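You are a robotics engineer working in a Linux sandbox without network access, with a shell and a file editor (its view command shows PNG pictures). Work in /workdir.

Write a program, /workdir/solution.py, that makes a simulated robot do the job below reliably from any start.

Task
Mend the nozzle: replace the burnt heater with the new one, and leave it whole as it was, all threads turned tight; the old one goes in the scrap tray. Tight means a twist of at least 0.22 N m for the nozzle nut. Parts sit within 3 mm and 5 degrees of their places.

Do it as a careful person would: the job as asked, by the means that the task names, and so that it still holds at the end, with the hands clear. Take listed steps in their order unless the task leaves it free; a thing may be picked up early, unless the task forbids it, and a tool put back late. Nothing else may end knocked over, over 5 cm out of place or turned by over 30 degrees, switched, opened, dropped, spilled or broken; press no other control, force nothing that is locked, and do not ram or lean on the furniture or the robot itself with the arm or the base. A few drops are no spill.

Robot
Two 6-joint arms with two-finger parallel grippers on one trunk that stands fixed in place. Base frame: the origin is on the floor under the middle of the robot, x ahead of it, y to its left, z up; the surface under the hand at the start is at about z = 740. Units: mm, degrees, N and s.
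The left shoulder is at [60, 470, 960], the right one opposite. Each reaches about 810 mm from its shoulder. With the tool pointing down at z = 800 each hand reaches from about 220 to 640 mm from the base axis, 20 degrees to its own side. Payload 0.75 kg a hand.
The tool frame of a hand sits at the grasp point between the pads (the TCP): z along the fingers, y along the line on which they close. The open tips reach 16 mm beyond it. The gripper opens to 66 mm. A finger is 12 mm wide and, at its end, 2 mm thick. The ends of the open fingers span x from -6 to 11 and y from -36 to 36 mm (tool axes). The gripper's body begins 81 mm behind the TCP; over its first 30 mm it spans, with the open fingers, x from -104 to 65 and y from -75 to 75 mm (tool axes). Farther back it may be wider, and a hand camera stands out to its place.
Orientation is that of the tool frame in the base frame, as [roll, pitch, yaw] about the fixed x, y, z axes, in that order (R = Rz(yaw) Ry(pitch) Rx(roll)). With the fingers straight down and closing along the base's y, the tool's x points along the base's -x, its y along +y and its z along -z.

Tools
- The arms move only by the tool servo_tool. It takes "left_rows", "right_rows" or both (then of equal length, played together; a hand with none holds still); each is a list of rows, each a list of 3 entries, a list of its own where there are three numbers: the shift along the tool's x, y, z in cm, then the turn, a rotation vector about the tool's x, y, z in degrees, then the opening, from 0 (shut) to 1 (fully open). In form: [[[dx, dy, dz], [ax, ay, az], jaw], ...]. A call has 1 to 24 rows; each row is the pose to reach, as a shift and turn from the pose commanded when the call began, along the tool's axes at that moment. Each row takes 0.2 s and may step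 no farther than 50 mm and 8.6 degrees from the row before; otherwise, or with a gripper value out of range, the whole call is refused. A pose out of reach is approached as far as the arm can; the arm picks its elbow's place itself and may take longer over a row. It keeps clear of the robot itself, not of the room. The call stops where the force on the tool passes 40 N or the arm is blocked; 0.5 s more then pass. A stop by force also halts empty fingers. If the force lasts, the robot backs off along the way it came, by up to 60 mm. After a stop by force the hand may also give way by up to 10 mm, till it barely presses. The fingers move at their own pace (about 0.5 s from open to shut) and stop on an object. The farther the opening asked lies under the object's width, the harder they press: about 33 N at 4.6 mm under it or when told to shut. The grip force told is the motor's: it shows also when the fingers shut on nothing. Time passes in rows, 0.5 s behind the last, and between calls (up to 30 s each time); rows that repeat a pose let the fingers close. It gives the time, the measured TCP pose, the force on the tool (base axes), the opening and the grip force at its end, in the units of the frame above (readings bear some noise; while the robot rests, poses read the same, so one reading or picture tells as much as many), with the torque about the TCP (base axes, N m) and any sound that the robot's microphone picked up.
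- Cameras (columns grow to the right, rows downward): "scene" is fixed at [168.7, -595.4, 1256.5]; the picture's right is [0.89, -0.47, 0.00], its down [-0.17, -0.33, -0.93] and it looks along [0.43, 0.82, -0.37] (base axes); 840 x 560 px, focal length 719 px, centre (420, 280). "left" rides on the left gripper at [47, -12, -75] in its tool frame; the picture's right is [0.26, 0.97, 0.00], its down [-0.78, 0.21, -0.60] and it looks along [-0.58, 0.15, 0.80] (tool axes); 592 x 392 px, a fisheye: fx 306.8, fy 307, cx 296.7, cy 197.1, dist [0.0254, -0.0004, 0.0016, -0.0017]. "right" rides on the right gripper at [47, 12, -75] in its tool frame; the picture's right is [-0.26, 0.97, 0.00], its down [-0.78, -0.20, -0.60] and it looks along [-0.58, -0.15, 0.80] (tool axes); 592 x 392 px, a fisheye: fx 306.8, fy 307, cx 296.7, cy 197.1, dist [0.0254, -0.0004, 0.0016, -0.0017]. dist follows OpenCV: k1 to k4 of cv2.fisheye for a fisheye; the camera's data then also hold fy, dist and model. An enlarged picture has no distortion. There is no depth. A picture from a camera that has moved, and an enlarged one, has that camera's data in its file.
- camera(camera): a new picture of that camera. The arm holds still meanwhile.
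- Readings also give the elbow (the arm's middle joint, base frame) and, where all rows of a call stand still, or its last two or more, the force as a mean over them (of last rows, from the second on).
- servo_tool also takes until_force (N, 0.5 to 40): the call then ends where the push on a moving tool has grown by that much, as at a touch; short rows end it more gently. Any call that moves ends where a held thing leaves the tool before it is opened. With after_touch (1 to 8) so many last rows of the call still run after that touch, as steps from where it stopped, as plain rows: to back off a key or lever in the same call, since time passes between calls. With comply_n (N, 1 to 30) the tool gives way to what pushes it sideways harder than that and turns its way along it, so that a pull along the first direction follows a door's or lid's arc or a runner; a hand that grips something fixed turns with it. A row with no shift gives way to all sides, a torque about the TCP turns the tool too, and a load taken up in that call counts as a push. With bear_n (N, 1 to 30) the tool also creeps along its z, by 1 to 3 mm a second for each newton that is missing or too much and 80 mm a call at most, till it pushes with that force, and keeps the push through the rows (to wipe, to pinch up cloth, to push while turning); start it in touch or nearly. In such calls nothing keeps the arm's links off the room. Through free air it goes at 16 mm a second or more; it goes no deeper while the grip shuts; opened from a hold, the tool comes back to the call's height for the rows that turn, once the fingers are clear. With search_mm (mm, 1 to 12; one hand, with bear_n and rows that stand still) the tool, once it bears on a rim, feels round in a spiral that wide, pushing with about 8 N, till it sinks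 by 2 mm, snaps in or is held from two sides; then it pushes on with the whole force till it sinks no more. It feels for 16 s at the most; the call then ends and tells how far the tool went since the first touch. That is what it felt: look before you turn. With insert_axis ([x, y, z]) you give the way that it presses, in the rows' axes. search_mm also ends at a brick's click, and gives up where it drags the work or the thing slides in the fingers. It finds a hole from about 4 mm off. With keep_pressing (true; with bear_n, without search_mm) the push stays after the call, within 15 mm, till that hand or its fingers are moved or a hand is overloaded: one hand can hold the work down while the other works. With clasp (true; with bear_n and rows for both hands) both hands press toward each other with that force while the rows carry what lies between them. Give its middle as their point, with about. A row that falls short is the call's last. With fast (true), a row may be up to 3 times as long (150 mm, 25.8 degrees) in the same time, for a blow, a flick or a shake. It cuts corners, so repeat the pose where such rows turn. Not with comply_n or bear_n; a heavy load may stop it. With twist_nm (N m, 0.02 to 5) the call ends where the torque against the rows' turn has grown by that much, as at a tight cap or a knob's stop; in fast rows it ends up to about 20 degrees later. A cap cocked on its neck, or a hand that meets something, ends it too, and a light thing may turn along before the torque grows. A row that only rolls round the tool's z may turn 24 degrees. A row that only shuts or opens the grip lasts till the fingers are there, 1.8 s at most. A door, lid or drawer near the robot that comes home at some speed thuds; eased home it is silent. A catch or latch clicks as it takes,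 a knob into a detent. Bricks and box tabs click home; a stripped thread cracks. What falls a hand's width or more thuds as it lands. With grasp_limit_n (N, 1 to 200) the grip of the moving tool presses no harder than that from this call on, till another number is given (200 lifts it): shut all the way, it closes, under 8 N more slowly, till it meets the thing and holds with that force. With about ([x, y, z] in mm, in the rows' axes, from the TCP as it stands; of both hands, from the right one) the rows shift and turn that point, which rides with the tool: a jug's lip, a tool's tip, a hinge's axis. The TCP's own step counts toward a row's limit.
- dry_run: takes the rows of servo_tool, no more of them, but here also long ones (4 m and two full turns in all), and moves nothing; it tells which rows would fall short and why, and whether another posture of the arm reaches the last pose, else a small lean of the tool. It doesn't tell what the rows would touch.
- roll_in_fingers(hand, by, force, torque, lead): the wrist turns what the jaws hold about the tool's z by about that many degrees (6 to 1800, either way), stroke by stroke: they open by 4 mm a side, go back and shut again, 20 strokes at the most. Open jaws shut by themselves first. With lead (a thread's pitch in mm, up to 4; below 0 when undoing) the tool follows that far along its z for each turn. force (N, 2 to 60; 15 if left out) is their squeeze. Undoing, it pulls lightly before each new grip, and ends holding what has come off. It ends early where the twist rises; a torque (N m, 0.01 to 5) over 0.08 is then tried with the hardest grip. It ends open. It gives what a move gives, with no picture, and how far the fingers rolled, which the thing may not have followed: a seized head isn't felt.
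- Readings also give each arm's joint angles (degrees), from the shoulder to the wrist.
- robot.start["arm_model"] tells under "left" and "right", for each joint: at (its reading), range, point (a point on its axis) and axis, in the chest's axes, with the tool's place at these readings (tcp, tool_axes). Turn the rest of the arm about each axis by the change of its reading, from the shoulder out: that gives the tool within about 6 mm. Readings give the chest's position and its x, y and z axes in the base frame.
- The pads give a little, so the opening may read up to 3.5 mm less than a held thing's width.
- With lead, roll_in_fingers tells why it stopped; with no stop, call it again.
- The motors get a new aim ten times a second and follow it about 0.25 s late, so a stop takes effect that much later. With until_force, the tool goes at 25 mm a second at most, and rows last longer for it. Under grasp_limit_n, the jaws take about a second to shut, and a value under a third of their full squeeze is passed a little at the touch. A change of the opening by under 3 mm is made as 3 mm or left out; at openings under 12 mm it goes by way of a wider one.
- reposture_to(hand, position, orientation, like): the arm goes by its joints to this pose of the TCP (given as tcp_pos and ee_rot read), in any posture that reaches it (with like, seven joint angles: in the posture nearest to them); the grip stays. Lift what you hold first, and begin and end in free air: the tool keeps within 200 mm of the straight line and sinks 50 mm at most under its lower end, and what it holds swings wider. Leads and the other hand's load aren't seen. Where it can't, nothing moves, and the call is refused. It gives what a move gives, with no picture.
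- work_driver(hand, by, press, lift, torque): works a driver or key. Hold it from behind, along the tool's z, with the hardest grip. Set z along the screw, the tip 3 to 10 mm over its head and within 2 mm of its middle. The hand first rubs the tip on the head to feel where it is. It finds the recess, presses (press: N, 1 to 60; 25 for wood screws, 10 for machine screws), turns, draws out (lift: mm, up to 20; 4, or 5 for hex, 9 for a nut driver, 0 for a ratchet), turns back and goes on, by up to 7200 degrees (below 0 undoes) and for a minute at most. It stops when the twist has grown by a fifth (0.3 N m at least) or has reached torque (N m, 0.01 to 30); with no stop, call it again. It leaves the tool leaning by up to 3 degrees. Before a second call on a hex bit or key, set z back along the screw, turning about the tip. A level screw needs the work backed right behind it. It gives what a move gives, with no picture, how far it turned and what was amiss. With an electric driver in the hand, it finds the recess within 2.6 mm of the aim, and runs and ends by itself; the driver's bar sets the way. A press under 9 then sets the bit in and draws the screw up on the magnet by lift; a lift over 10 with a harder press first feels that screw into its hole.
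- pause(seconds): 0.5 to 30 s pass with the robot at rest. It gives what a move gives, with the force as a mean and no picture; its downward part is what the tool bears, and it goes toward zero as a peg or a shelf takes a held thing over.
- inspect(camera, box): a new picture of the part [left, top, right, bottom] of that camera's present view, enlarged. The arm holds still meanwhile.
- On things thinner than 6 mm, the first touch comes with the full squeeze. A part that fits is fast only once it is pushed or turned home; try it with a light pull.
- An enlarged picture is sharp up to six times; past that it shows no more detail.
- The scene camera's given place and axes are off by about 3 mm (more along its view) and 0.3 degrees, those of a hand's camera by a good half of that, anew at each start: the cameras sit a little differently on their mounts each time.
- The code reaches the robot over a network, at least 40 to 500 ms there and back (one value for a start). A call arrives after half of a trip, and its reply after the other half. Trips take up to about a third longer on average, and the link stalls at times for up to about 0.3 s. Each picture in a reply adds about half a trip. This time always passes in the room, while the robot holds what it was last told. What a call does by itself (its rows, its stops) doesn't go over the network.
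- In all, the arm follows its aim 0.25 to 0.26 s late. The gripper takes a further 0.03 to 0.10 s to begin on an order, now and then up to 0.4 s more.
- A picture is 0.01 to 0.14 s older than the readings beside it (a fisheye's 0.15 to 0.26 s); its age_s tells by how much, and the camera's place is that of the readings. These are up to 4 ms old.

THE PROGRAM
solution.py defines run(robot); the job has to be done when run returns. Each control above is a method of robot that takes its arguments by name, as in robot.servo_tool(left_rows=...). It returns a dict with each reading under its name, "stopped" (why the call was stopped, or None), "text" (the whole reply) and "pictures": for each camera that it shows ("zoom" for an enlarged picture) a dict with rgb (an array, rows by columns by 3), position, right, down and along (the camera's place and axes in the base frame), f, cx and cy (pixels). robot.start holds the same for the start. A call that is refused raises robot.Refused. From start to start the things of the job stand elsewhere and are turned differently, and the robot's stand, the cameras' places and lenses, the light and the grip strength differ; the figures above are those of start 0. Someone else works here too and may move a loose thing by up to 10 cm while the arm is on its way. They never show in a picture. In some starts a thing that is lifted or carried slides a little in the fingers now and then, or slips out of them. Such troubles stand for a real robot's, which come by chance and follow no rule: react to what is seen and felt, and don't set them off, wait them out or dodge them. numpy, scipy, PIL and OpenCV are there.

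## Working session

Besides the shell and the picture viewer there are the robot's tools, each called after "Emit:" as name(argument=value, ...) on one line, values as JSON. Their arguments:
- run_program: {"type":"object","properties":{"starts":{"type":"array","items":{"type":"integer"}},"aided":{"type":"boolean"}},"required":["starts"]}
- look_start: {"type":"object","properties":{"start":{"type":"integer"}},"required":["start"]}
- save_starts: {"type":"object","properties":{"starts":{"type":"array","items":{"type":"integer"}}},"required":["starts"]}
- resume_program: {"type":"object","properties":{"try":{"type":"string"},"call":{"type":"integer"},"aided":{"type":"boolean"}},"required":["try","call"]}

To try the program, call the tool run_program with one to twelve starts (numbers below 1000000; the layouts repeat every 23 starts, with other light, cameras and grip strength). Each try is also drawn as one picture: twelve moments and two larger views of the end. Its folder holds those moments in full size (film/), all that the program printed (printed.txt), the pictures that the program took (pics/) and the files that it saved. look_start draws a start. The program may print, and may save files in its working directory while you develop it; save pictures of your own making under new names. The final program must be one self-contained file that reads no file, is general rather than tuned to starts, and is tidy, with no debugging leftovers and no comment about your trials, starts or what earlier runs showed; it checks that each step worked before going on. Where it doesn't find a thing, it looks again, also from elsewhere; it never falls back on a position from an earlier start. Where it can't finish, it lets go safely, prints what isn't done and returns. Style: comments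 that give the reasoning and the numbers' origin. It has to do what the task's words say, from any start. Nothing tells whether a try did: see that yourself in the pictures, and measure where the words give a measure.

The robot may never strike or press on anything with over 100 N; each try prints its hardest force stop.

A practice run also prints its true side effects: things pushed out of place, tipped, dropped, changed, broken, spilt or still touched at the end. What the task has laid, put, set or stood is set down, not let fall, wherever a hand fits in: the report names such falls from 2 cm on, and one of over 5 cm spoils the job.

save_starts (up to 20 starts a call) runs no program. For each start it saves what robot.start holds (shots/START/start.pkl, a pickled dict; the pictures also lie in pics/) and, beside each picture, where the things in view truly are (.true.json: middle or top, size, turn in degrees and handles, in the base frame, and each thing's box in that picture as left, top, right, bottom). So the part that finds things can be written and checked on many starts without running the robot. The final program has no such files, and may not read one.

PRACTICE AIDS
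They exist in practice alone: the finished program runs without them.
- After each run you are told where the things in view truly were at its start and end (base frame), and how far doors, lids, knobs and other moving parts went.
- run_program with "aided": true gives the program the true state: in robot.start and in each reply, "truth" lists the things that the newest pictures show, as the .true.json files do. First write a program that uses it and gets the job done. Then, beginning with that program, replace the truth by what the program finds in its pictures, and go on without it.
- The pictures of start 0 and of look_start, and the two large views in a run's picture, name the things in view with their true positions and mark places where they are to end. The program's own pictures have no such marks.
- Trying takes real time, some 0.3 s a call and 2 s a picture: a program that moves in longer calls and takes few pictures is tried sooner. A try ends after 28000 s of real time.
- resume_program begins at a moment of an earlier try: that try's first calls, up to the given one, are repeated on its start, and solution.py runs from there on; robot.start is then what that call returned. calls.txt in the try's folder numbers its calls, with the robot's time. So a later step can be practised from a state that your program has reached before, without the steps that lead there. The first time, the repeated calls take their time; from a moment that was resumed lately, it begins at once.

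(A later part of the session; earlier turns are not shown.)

View /workdir/runs/002_start0/pics/001_zoom.png

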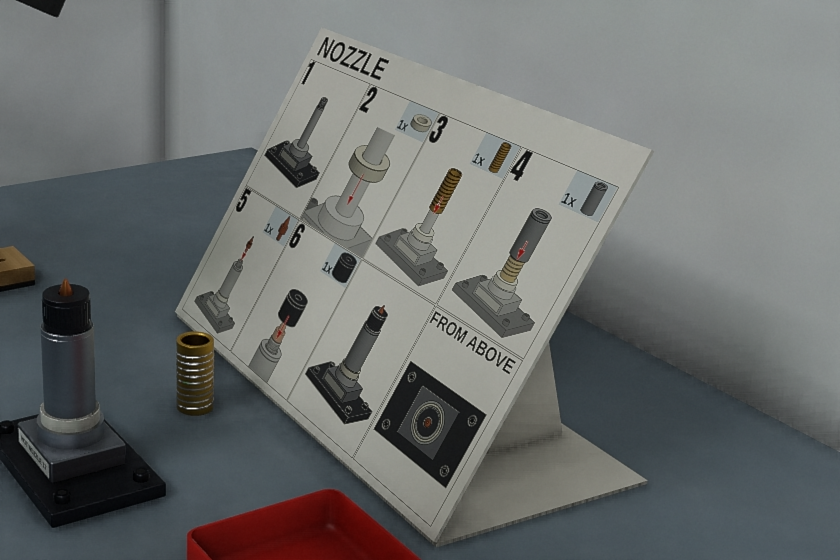

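View /workdir/runs/002_start0/pics/003_zoom.png

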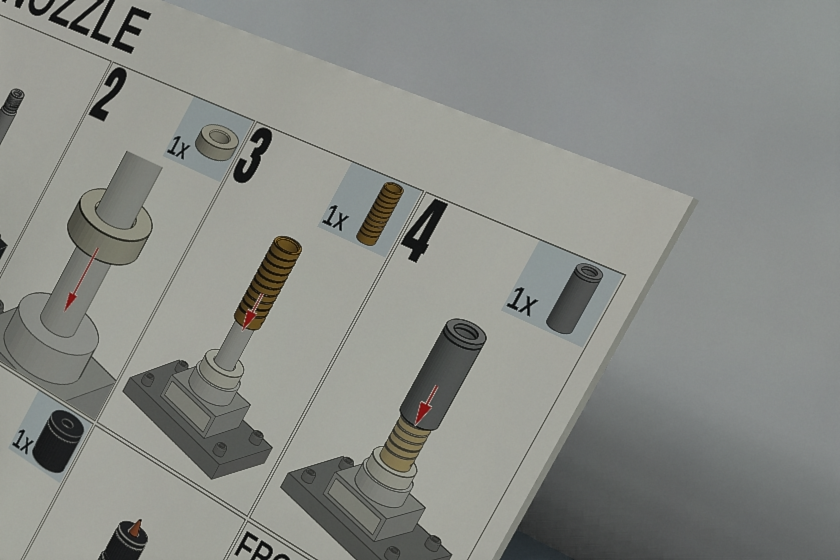

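View /workdir/runs/002_start0/pics/004_zoom.png

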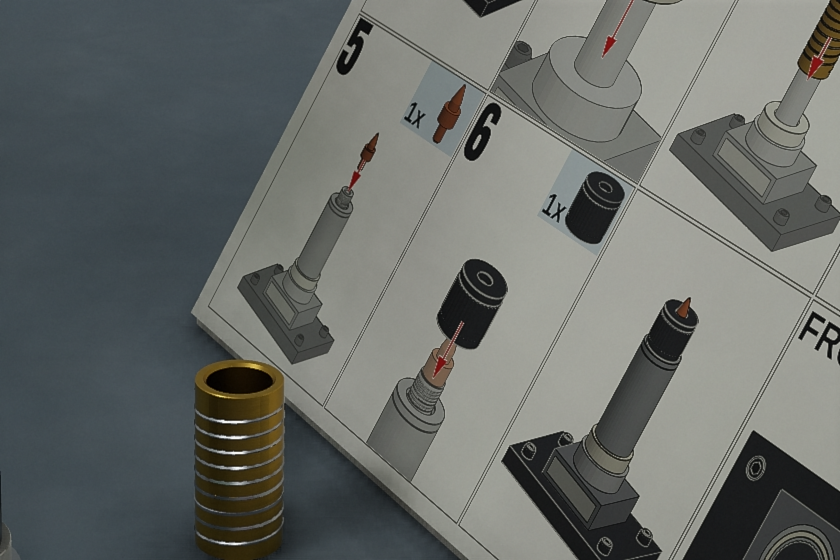

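View /workdir/runs/002_start0/pics/006_zoom.png

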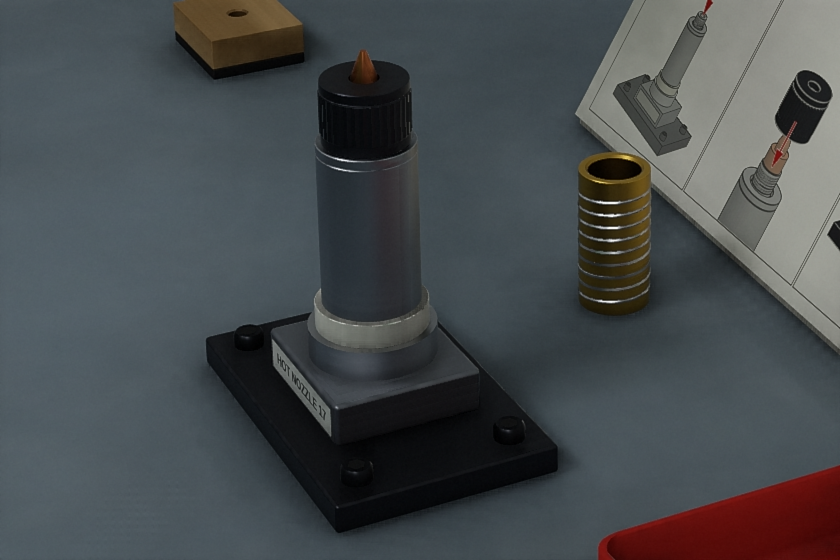

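View /workdir/runs/002_start0/film.png

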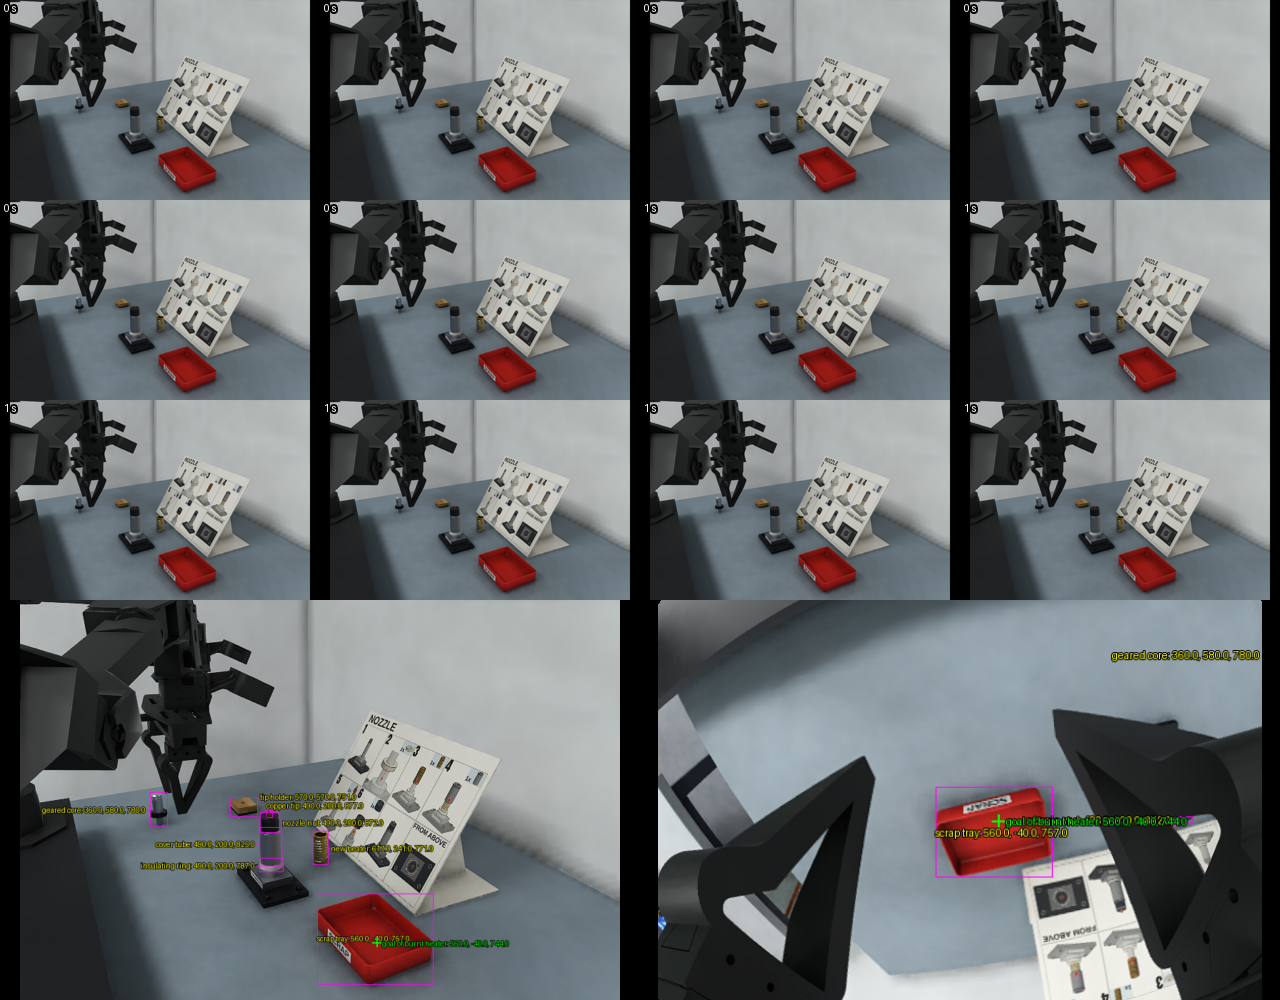

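```bash
cd /workdir; cat > /tmp/sum.py <<'EOF'
import json,pickle,numpy as np
from PIL import Image
for s in range(20):
    st=pickle.load(open(f'shots/{s}/start.pkl','rb'))
    th={}
    for c in ('scene','left','right'):
        for t in json.load(open(f'shots/{s}/pics/000_{c}.true.json'))['things']:
            th.setdefault(t['name'],t)
    print('--',s,st['left_tcp_pos'],st['left_ee_rot'],st['right_tcp_pos'],st['chest position'],st['pictures']['scene']['position'],st['pictures']['scene']['along'],st['pictures']['scene']['f'])
    for n,t in th.items():
        if n=='scrap':continue
        print('   ',n,t.get('centre'),t['size'],t['yaw'],t.get('foot_top_z'),t.get('box'))
for k in range(4):
    W=Image.new('RGB',(1680,1680))
    for i in range(6):
        s=k*6+i
        if s>=20:break
        W.paste(Image.open(f'shots/{s}/pics/000_scene.png'),((i%2)*840,(i//2)*560))
    W.save(f'/tmp/m{k}.png')
EOF
python3 /tmp/sum.py
```

```text
-- 0 [395.6, 329.6, 1045.2] [179.6, -0.6, -180.0] [289.0, -25.0, 1043.7] [-0.0, -0.1, 959.9] [ 168.7 -595.4 1256.5] [ 0.4319  0.8223 -0.3705] 719.1
    insulating ring [490.0, 200.0, 787.0] [44.0, 44.0, 10.0] -90.0 [782.0, 792.0] [335, 361, 368, 380]
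    new heater [617.0, 241.0, 771.0] [30.0, 30.0, 62.0] 145.0 [740.0, 802.0] [410, 323, 431, 370]
    cover tube [490.0, 200.0, 825.0] [38.0, 38.0, 67.0] -90.0 [792.0, 859.0] [335, 318, 366, 372]
    copper tip [490.0, 200.0, 877.0] [17.0, 17.0, 36.0] -90.0 [859.0, 895.0] [345, 294, 353, 304]
    nozzle nut [490.0, 200.0, 872.0] [34.0, 34.0, 25.0] -90.0 [859.0, 884.0] [336, 297, 363, 325]
    geared core [360.0, 580.0, 780.0] [39.0, 40.0, 80.0] -81.0 [740.0, 820.0] [182, 269, 206, 316]
    scrap tray [560.0, -40.0, 757.0] [160.0, 120.0, 35.0] -90.0 [740.0, 775.0] [416, 411, 578, 538]
    tip holder [570.0, 570.0, 751.0] [60.0, 50.0, 22.0] -90.0 [740.0, 762.0] [294, 276, 332, 303]
-- 1 [310.8, 171.3, 1095.7] [179.4, -0.4, 180.0] [274.0, -96.2, 1102.9] [0.0, 0.1, 960.0] [  285.4 -1082.   1259.2] [ 0.2331  0.9312 -0.2804] 769.3
    insulating ring [490.0, 100.0, 787.0] [44.0, 44.0, 10.0] -90.0 [782.0, 792.0] [348, 350, 375, 362]
    new heater [613.0, 209.0, 771.0] [30.0, 30.0, 62.0] 55.0 [740.0, 802.0] [409, 317, 426, 354]
    cover tube [490.0, 100.0, 825.0] [38.0, 38.0, 67.0] -90.0 [792.0, 859.0] [349, 312, 373, 356]
    copper tip [490.0, 100.0, 877.0] [17.0, 17.0, 36.0] -90.0 [859.0, 895.0] [357, 292, 363, 300]
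    nozzle nut [490.0, 100.0, 872.0] [34.0, 34.0, 25.0] -90.0 [859.0, 884.0] [350, 296, 371, 317]
    geared core [360.0, 480.0, 780.0] [39.0, 40.0, 80.0] -81.0 [740.0, 820.0] [259, 279, 278, 317]
-- 2 [285.3, 50.4, 1044.0] [179.2, -0.4, 179.9] [294.4, -196.8, 1097.4] [-0.1, -0.0, 960.0] [ 206.8  562.2 1233. ] [ 0.3677 -0.8627 -0.3472] 736.7
    insulating ring [490.0, -100.0, 787.0] [44.0, 44.0, 10.0] -90.0 [782.0, 792.0] [396, 420, 435, 443]
    new heater [553.0, 41.0, 771.0] [30.0, 30.0, 62.0] 146.0 [740.0, 802.0] [284, 463, 318, 533]
    cover tube [490.0, -100.0, 825.0] [38.0, 38.0, 67.0] -90.0 [792.0, 859.0] [398, 368, 433, 433]
    copper tip [490.0, -100.0, 877.0] [17.0, 17.0, 36.0] -90.0 [859.0, 895.0] [411, 340, 420, 352]
    nozzle nut [490.0, -100.0, 872.0] [34.0, 34.0, 25.0] -90.0 [859.0, 884.0] [399, 343, 432, 378]
    geared core [360.0, 280.0, 780.0] [39.0, 40.0, 80.0] -81.0 [740.0, 820.0] None
-- 3 [316.0, 160.4, 1045.9] [179.5, -0.3, 180.0] [276.7, -88.6, 1080.5] [0.1, -0.1, 960.0] [ 131.9 -720.9 1157. ] [ 0.3984  0.88   -0.2585] 728.4
    insulating ring [490.0, 100.0, 787.0] [44.0, 44.0, 10.0] -90.0 [782.0, 792.0] [393, 368, 426, 384]
    new heater [639.0, 149.0, 771.0] [30.0, 30.0, 62.0] 95.0 [740.0, 802.0] [479, 333, 501, 380]
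    cover tube [490.0, 100.0, 825.0] [38.0, 38.0, 67.0] -90.0 [792.0, 859.0] [394, 320, 424, 376]
    copper tip [490.0, 100.0, 877.0] [17.0, 17.0, 36.0] -90.0 [859.0, 895.0] [405, 295, 413, 305]
    nozzle nut [490.0, 100.0, 872.0] [34.0, 34.0, 25.0] -90.0 [859.0, 884.0] [395, 300, 423, 326]
    geared core [360.0, 480.0, 780.0] [39.0, 40.0, 80.0] -81.0 [740.0, 820.0] [238, 289, 262, 336]
    scrap tray [560.0, -140.0, 757.0] [160.0, 120.0, 35.0] -90.0 [740.0, 775.0] [477, 414, 651, 531]
-- 4 [299.3, 292.4, 1108.7] [179.8, -0.5, -180.0] [288.8, -25.3, 1043.8] [-0.0, 0.1, 960.1] [ 112.2 -561.3 1135.2] [ 0.4549  0.8473 -0.2741] 765.1
    insulating ring [490.0, 200.0, 787.0] [44.0, 44.0, 10.0] -90.0 [782.0, 792.0] [379, 358, 416, 376]
    new heater [616.0, 153.0, 771.0] [30.0, 30.0, 62.0] 48.0 [740.0, 802.0] [494, 343, 520, 400]
    cover tube [490.0, 200.0, 825.0] [38.0, 38.0, 67.0] -90.0 [792.0, 859.0] [380, 305, 413, 367]
    copper tip [490.0, 200.0, 877.0] [17.0, 17.0, 36.0] -90.0 [859.0, 895.0] [392, 277, 401, 288]
    nozzle nut [490.0, 200.0, 872.0] [34.0, 34.0, 25.0] -90.0 [859.0, 884.0] [382, 283, 412, 312]
    scrap tray [560.0, -40.0, 757.0] [160.0, 120.0, 35.0] -90.0 [740.0, 775.0] [479, 405, 674, 534]
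    geared core [360.0, 580.0, 780.0] [39.0, 40.0, 80.0] -81.0 [740.0, 820.0] [199, 274, 226, 326]
-- 5 [291.8, 201.5, 1142.7] [179.5, -0.4, 179.9] [282.8, -63.5, 1044.0] [-0.0, -0.0, 960.1] [ 174.9 -749.7 1196.3] [ 0.3498  0.8875 -0.2998] 729.6
    insulating ring [490.0, 100.0, 787.0] [44.0, 44.0, 10.0] -90.0 [782.0, 792.0] [388, 357, 420, 373]
    new heater [456.0, 222.0, 771.0] [30.0, 30.0, 62.0] 58.0 [740.0, 802.0] [343, 322, 364, 368]
    cover tube [490.0, 100.0, 825.0] [38.0, 38.0, 67.0] -90.0 [792.0, 859.0] [389, 312, 418, 365]
    copper tip [490.0, 100.0, 877.0] [17.0, 17.0, 36.0] -90.0 [859.0, 895.0] [400, 287, 408, 297]
    nozzle nut [490.0, 100.0, 872.0] [34.0, 34.0, 25.0] -90.0 [859.0, 884.0] [391, 291, 417, 318]
    scrap tray [560.0, -140.0, 757.0] [160.0, 120.0, 35.0] -90.0 [740.0, 775.0] [463, 408, 627, 525]
-- 6 [356.8, 218.9, 1068.6] [179.6, -0.5, 180.0] [282.2, -67.8, 1102.2] [-0.0, -0.0, 960.1] [  179.9 -1040.8  1281.1] [ 0.2684  0.9156 -0.2995] 769.3
    insulating ring [490.0, 100.0, 787.0] [44.0, 44.0, 10.0] -90.0 [782.0, 792.0] [390, 345, 417, 358]
    new heater [499.0, 280.0, 771.0] [30.0, 30.0, 62.0] -139.0 [740.0, 802.0] [375, 304, 391, 340]
    cover tube [490.0, 100.0, 825.0] [38.0, 38.0, 67.0] -90.0 [792.0, 859.0] [392, 308, 415, 352]
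    copper tip [490.0, 100.0, 877.0] [17.0, 17.0, 36.0] -90.0 [859.0, 895.0] [400, 288, 406, 296]
    nozzle nut [490.0, 100.0, 872.0] [34.0, 34.0, 25.0] -90.0 [859.0, 884.0] [393, 291, 414, 313]
    geared core [360.0, 480.0, 780.0] [39.0, 40.0, 80.0] -81.0 [740.0, 820.0] [285, 272, 304, 311]
-- 7 [289.7, 18.8, 1043.3] [179.2, -0.4, 180.0] [329.6, -257.8, 1103.5] [0.1, -0.0, 960.0] [-222.7  247.6 1207.7] [ 0.8155 -0.5027 -0.2867] 769.3
    insulating ring [490.0, -150.0, 787.0] [44.0, 44.0, 10.0] -90.0 [782.0, 792.0] [372, 415, 410, 436]
    new heater [529.0, 98.0, 771.0] [30.0, 30.0, 62.0] 47.0 [740.0, 802.0] [152, 447, 188, 513]
    cover tube [490.0, -150.0, 825.0] [38.0, 38.0, 67.0] -90.0 [792.0, 859.0] [374, 364, 408, 427]
    copper tip [490.0, -150.0, 877.0] [17.0, 17.0, 36.0] -90.0 [859.0, 895.0] [386, 337, 394, 348]
    nozzle nut [490.0, -150.0, 872.0] [34.0, 34.0, 25.0] -90.0 [859.0, 884.0] [375, 341, 405, 373]
    geared core [360.0, 230.0, 780.0] [39.0, 40.0, 80.0] -81.0 [740.0, 820.0] None
    scrap tray [560.0, -390.0, 757.0] [160.0, 120.0, 35.0] -90.0 [740.0, 775.0] [447, 346, 584, 420]
-- 8 [281.3, 73.1, 1090.3] [179.4, -0.3, 179.9] [402.5, -260.9, 1045.5] [-0.1, 0.0, 960.1] [ 166.7 -877.1 1265.4] [ 0.3353  0.8397 -0.4271] 769.3
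    insulating ring [490.0, -100.0, 787.0] [44.0, 44.0, 10.0] -90.0 [782.0, 792.0] [418, 328, 453, 347]
    new heater [475.0, 111.0, 771.0] [30.0, 30.0, 62.0] -154.0 [740.0, 802.0] [360, 258, 382, 304]
    cover tube [490.0, -100.0, 825.0] [38.0, 38.0, 67.0] -90.0 [792.0, 859.0] [420, 281, 451, 339]
    copper tip [490.0, -100.0, 877.0] [17.0, 17.0, 36.0] -90.0 [859.0, 895.0] [431, 256, 440, 266]
    nozzle nut [490.0, -100.0, 872.0] [34.0, 34.0, 25.0] -90.0 [859.0, 884.0] [421, 259, 450, 289]
    scrap tray [560.0, -340.0, 757.0] [160.0, 120.0, 35.0] -90.0 [740.0, 775.0] [502, 390, 682, 529]
    geared core [360.0, 280.0, 780.0] [39.0, 40.0, 80.0] -81.0 [740.0, 820.0] [258, 220, 283, 270]
    leaflet [762.0, -110.0, 873.0] [420.0, 193.0, 265.0] -94.0 [740.0, 1005.0] [497, 105, 803, 432]
-- 9 [307.7, 176.6, 1114.8] [179.5, -0.3, -180.0] [340.8, -95.6, 1044.6] [0.0, -0.1, 959.9] [ 174.8 -735.4 1093.1] [ 0.3367  0.9172 -0.2128] 762.1
    insulating ring [490.0, 100.0, 787.0] [44.0, 44.0, 10.0] -90.0 [782.0, 792.0] [404, 363, 440, 379]
    new heater [448.0, 272.0, 771.0] [30.0, 30.0, 62.0] 122.0 [740.0, 802.0] [340, 322, 363, 370]
    cover tube [490.0, 100.0, 825.0] [38.0, 38.0, 67.0] -90.0 [792.0, 859.0] [406, 311, 438, 370]
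    copper tip [490.0, 100.0, 877.0] [17.0, 17.0, 36.0] -90.0 [859.0, 895.0] [418, 283, 426, 293]
    nozzle nut [490.0, 100.0, 872.0] [34.0, 34.0, 25.0] -90.0 [859.0, 884.0] [408, 289, 436, 316]
    scrap tray [560.0, -140.0, 757.0] [160.0, 120.0, 35.0] -90.0 [740.0, 775.0] [487, 412, 675, 529]
-- 10 [354.2, 223.3, 1045.4] [179.6, -0.4, -179.9] [285.4, -48.6, 1044.3] [-0.1, -0.0, 960.0] [ 531.9 -765.4 1177.9] [-0.0179  0.9527 -0.3033] 672.5
    insulating ring [540.0, 150.0, 787.0] [44.0, 44.0, 10.0] -90.0 [782.0, 792.0] [425, 340, 455, 354]
    new heater [447.0, 72.0, 771.0] [30.0, 30.0, 62.0] -127.0 [740.0, 802.0] [361, 353, 384, 403]
    cover tube [540.0, 150.0, 825.0] [38.0, 38.0, 67.0] -90.0 [792.0, 859.0] [427, 298, 454, 347]
    copper tip [540.0, 150.0, 877.0] [17.0, 17.0, 36.0] -90.0 [859.0, 895.0] [437, 275, 444, 284]
    nozzle nut [540.0, 150.0, 872.0] [34.0, 34.0, 25.0] -90.0 [859.0, 884.0] [429, 279, 453, 303]
    geared core [410.0, 530.0, 780.0] [39.0, 40.0, 80.0] -81.0 [740.0, 820.0] [365, 253, 385, 293]
    scrap tray [610.0, -90.0, 757.0] [160.0, 120.0, 35.0] -90.0 [740.0, 775.0] [449, 405, 567, 508]
-- 11 [292.7, 199.4, 1133.2] [179.6, -0.4, 179.9] [340.1, -100.0, 1044.4] [-0.1, -0.2, 960.0] [ 468.8  847.5 1147.4] [-0.0194 -0.9702 -0.2415] 719.0
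    insulating ring [490.0, 100.0, 787.0] [44.0, 44.0, 10.0] -90.0 [782.0, 792.0] [371, 417, 410, 438]
    new heater [422.0, 222.0, 771.0] [30.0, 30.0, 62.0] -153.0 [740.0, 802.0] [441, 459, 474, 532]
    cover tube [490.0, 100.0, 825.0] [38.0, 38.0, 67.0] -90.0 [792.0, 859.0] [373, 363, 407, 428]
    copper tip [490.0, 100.0, 877.0] [17.0, 17.0, 36.0] -90.0 [859.0, 895.0] [385, 334, 394, 346]
    nozzle nut [490.0, 100.0, 872.0] [34.0, 34.0, 25.0] -90.0 [859.0, 884.0] [374, 339, 406, 371]
    scrap tray [560.0, -140.0, 757.0] [160.0, 120.0, 35.0] -90.0 [740.0, 775.0] [297, 342, 375, 404]
-- 12 [399.6, 308.4, 1083.1] [179.7, -0.5, 180.0] [289.4, -12.4, 1043.7] [0.2, -0.0, 959.9] [ 340.   968.  1197.4] [ 0.2259 -0.9225 -0.3128] 769.3
    insulating ring [490.0, 200.0, 787.0] [44.0, 44.0, 10.0] -90.0 [782.0, 792.0] [436, 399, 475, 419]
    new heater [588.0, 108.0, 771.0] [30.0, 30.0, 62.0] -102.0 [740.0, 802.0] [382, 349, 407, 403]
    cover tube [490.0, 200.0, 825.0] [38.0, 38.0, 67.0] -90.0 [792.0, 859.0] [438, 345, 474, 410]
    copper tip [490.0, 200.0, 877.0] [17.0, 17.0, 36.0] -90.0 [859.0, 895.0] [452, 317, 461, 328]
    nozzle nut [490.0, 200.0, 872.0] [34.0, 34.0, 25.0] -90.0 [859.0, 884.0] [440, 321, 472, 354]
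    scrap tray [560.0, -40.0, 757.0] [160.0, 120.0, 35.0] -90.0 [740.0, 775.0] [387, 311, 489, 378]
    geared core [360.0, 580.0, 780.0] [39.0, 40.0, 80.0] -81.0 [740.0, 820.0] None
-- 13 [360.0, 213.1, 1045.4] [179.5, -0.5, 180.0] [279.4, -77.0, 1068.1] [-0.1, -0.1, 959.9] [ 167.1 -656.7 1306.3] [ 0.4492  0.7829 -0.4305] 714.6
    insulating ring [490.0, 100.0, 787.0] [44.0, 44.0, 10.0] -90.0 [782.0, 792.0] [337, 362, 370, 382]
    new heater [638.0, 84.0, 771.0] [30.0, 30.0, 62.0] 33.0 [740.0, 802.0] [442, 332, 465, 381]
    cover tube [490.0, 100.0, 825.0] [38.0, 38.0, 67.0] -90.0 [792.0, 859.0] [337, 320, 368, 374]
    copper tip [490.0, 100.0, 877.0] [17.0, 17.0, 36.0] -90.0 [859.0, 895.0] [347, 297, 355, 308]
    nozzle nut [490.0, 100.0, 872.0] [34.0, 34.0, 25.0] -90.0 [859.0, 884.0] [337, 300, 365, 329]
    geared core [360.0, 480.0, 780.0] [39.0, 40.0, 80.0] -81.0 [740.0, 820.0] [177, 263, 202, 310]
    scrap tray [560.0, -140.0, 757.0] [160.0, 120.0, 35.0] -90.0 [740.0, 775.0] [422, 412, 584, 547]
    tip holder [570.0, 470.0, 751.0] [60.0, 50.0, 22.0] -90.0 [740.0, 762.0] [290, 265, 328, 293]
-- 14 [303.5, 182.1, 1116.1] [179.6, -0.5, 179.9] [282.0, -67.8, 1096.8] [-0.1, 0.1, 959.8] [ 268.9  897.4 1232.7] [ 0.191  -0.9303 -0.3132] 730.4
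    insulating ring [490.0, 100.0, 787.0] [44.0, 44.0, 10.0] -90.0 [782.0, 792.0] [363, 403, 398, 422]
    new heater [322.0, 102.0, 771.0] [30.0, 30.0, 62.0] -42.0 [740.0, 802.0] [499, 407, 526, 464]
    cover tube [490.0, 100.0, 825.0] [38.0, 38.0, 67.0] -90.0 [792.0, 859.0] [363, 356, 395, 414]
    copper tip [490.0, 100.0, 877.0] [17.0, 17.0, 36.0] -90.0 [859.0, 895.0] [374, 331, 383, 341]
    nozzle nut [490.0, 100.0, 872.0] [34.0, 34.0, 25.0] -90.0 [859.0, 884.0] [364, 334, 393, 364]
    geared core [360.0, 480.0, 780.0] [39.0, 40.0, 80.0] -81.0 [740.0, 820.0] None
-- 15 [392.2, 260.6, 1045.6] [179.7, -0.5, 180.0] [278.0, -83.2, 1090.4] [-0.1, 0.1, 960.0] [ 161.  -789.6 1095. ] [ 0.3039  0.9345 -0.1856] 759.9
    insulating ring [490.0, 100.0, 787.0] [44.0, 44.0, 10.0] -90.0 [782.0, 792.0] [430, 371, 464, 386]
    new heater [392.0, 104.0, 771.0] [30.0, 30.0, 62.0] 141.0 [740.0, 802.0] [361, 369, 386, 423]
    cover tube [490.0, 100.0, 825.0] [38.0, 38.0, 67.0] -90.0 [792.0, 859.0] [432, 322, 462, 378]
    copper tip [490.0, 100.0, 877.0] [17.0, 17.0, 36.0] -90.0 [859.0, 895.0] [443, 296, 451, 306]
    nozzle nut [490.0, 100.0, 872.0] [34.0, 34.0, 25.0] -90.0 [859.0, 884.0] [434, 302, 461, 327]
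    geared core [360.0, 480.0, 780.0] [39.0, 40.0, 80.0] -81.0 [740.0, 820.0] [289, 299, 312, 346]
    tip holder [570.0, 470.0, 751.0] [60.0, 50.0, 22.0] -90.0 [740.0, 762.0] [400, 320, 432, 342]
    scrap tray [560.0, -140.0, 757.0] [160.0, 120.0, 35.0] -90.0 [740.0, 775.0] [506, 419, 682, 524]
-- 16 [422.2, 375.4, 1069.8] [179.7, -0.4, 180.0] [285.4, -49.7, 1044.1] [-0.1, -0.2, 960.1] [ 178.7  856.7 1231.8] [ 0.4245 -0.8412 -0.3348] 769.3
    insulating ring [490.0, 200.0, 787.0] [44.0, 44.0, 10.0] -90.0 [782.0, 792.0] [412, 439, 453, 463]
    new heater [575.0, 250.0, 771.0] [30.0, 30.0, 62.0] -12.0 [740.0, 802.0] [326, 432, 356, 497]
    cover tube [490.0, 200.0, 825.0] [38.0, 38.0, 67.0] -90.0 [792.0, 859.0] [415, 385, 451, 453]
    copper tip [490.0, 200.0, 877.0] [17.0, 17.0, 36.0] -90.0 [859.0, 895.0] [428, 357, 438, 369]
    nozzle nut [490.0, 200.0, 872.0] [34.0, 34.0, 25.0] -90.0 [859.0, 884.0] [416, 360, 450, 396]
    geared core [360.0, 580.0, 780.0] [39.0, 40.0, 80.0] -81.0 [740.0, 820.0] None
    scrap tray [560.0, -40.0, 757.0] [160.0, 120.0, 35.0] -90.0 [740.0, 775.0] [399, 334, 520, 415]
    tip holder [570.0, 570.0, 751.0] [60.0, 50.0, 22.0] -90.0 [740.0, 762.0] None
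-- 17 [284.5, 54.2, 1043.5] [179.3, -0.4, 180.0] [303.2, -183.2, 1086.0] [0.0, 0.1, 959.9] [  -95.1 -1152.2  1183. ] [ 0.4923  0.8463 -0.2036] 769.3
    insulating ring [490.0, -100.0, 787.0] [44.0, 44.0, 10.0] -90.0 [782.0, 792.0] [397, 366, 424, 378]
    new heater [617.0, 81.0, 771.0] [30.0, 30.0, 62.0] 119.0 [740.0, 802.0] [421, 325, 431, 360]
    cover tube [490.0, -100.0, 825.0] [38.0, 38.0, 67.0] -90.0 [792.0, 859.0] [399, 327, 422, 371]
    copper tip [490.0, -100.0, 877.0] [17.0, 17.0, 36.0] -90.0 [859.0, 895.0] [407, 306, 414, 314]
    nozzle nut [490.0, -100.0, 872.0] [34.0, 34.0, 25.0] -90.0 [859.0, 884.0] [400, 310, 421, 331]
    geared core [360.0, 280.0, 780.0] [39.0, 40.0, 80.0] -81.0 [740.0, 820.0] [249, 310, 270, 352]
-- 18 [368.7, 332.1, 1092.6] [179.7, -0.5, 179.9] [289.9, -13.4, 1043.5] [0.1, 0.1, 960.1] [-374.1 -632.8 1162.3] [ 0.7151  0.6722 -0.1918] 769.3
    insulating ring [490.0, 200.0, 787.0] [44.0, 44.0, 10.0] -90.0 [782.0, 792.0] [397, 363, 424, 374]
    new heater [602.0, 165.0, 771.0] [30.0, 30.0, 62.0] 176.0 [740.0, 802.0] [462, 346, 480, 386]
    cover tube [490.0, 200.0, 825.0] [38.0, 38.0, 67.0] -90.0 [792.0, 859.0] [398, 324, 422, 368]
    copper tip [490.0, 200.0, 877.0] [17.0, 17.0, 36.0] -90.0 [859.0, 895.0] [407, 302, 413, 310]
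    nozzle nut [490.0, 200.0, 872.0] [34.0, 34.0, 25.0] -90.0 [859.0, 884.0] [399, 307, 421, 327]
    geared core [360.0, 580.0, 780.0] [39.0, 40.0, 80.0] -81.0 [740.0, 820.0] [201, 322, 223, 366]
    scrap tray [560.0, -40.0, 757.0] [160.0, 120.0, 35.0] -90.0 [740.0, 775.0] [494, 378, 627, 444]
-- 19 [285.9, 210.2, 1135.9] [179.4, -0.4, 180.0] [287.5, -34.2, 1043.3] [0.0, 0.0, 959.9] [-147.1 -391.9 1154.2] [ 0.7414  0.621  -0.2546] 769.3
    insulating ring [490.0, 200.0, 787.0] [44.0, 44.0, 10.0] -90.0 [782.0, 792.0] [367, 381, 403, 399]
    new heater [587.0, 114.0, 771.0] [30.0, 30.0, 62.0] 99.0 [740.0, 802.0] [477, 366, 503, 422]
    cover tube [490.0, 200.0, 825.0] [38.0, 38.0, 67.0] -90.0 [792.0, 859.0] [368, 329, 401, 390]
    copper tip [490.0, 200.0, 877.0] [17.0, 17.0, 36.0] -90.0 [859.0, 895.0] [380, 302, 389, 312]
    nozzle nut [490.0, 200.0, 872.0] [34.0, 34.0, 25.0] -90.0 [859.0, 884.0] [370, 307, 399, 336]
    scrap tray [560.0, -40.0, 757.0] [160.0, 120.0, 35.0] -90.0 [740.0, 775.0] [502, 400, 683, 509]
```

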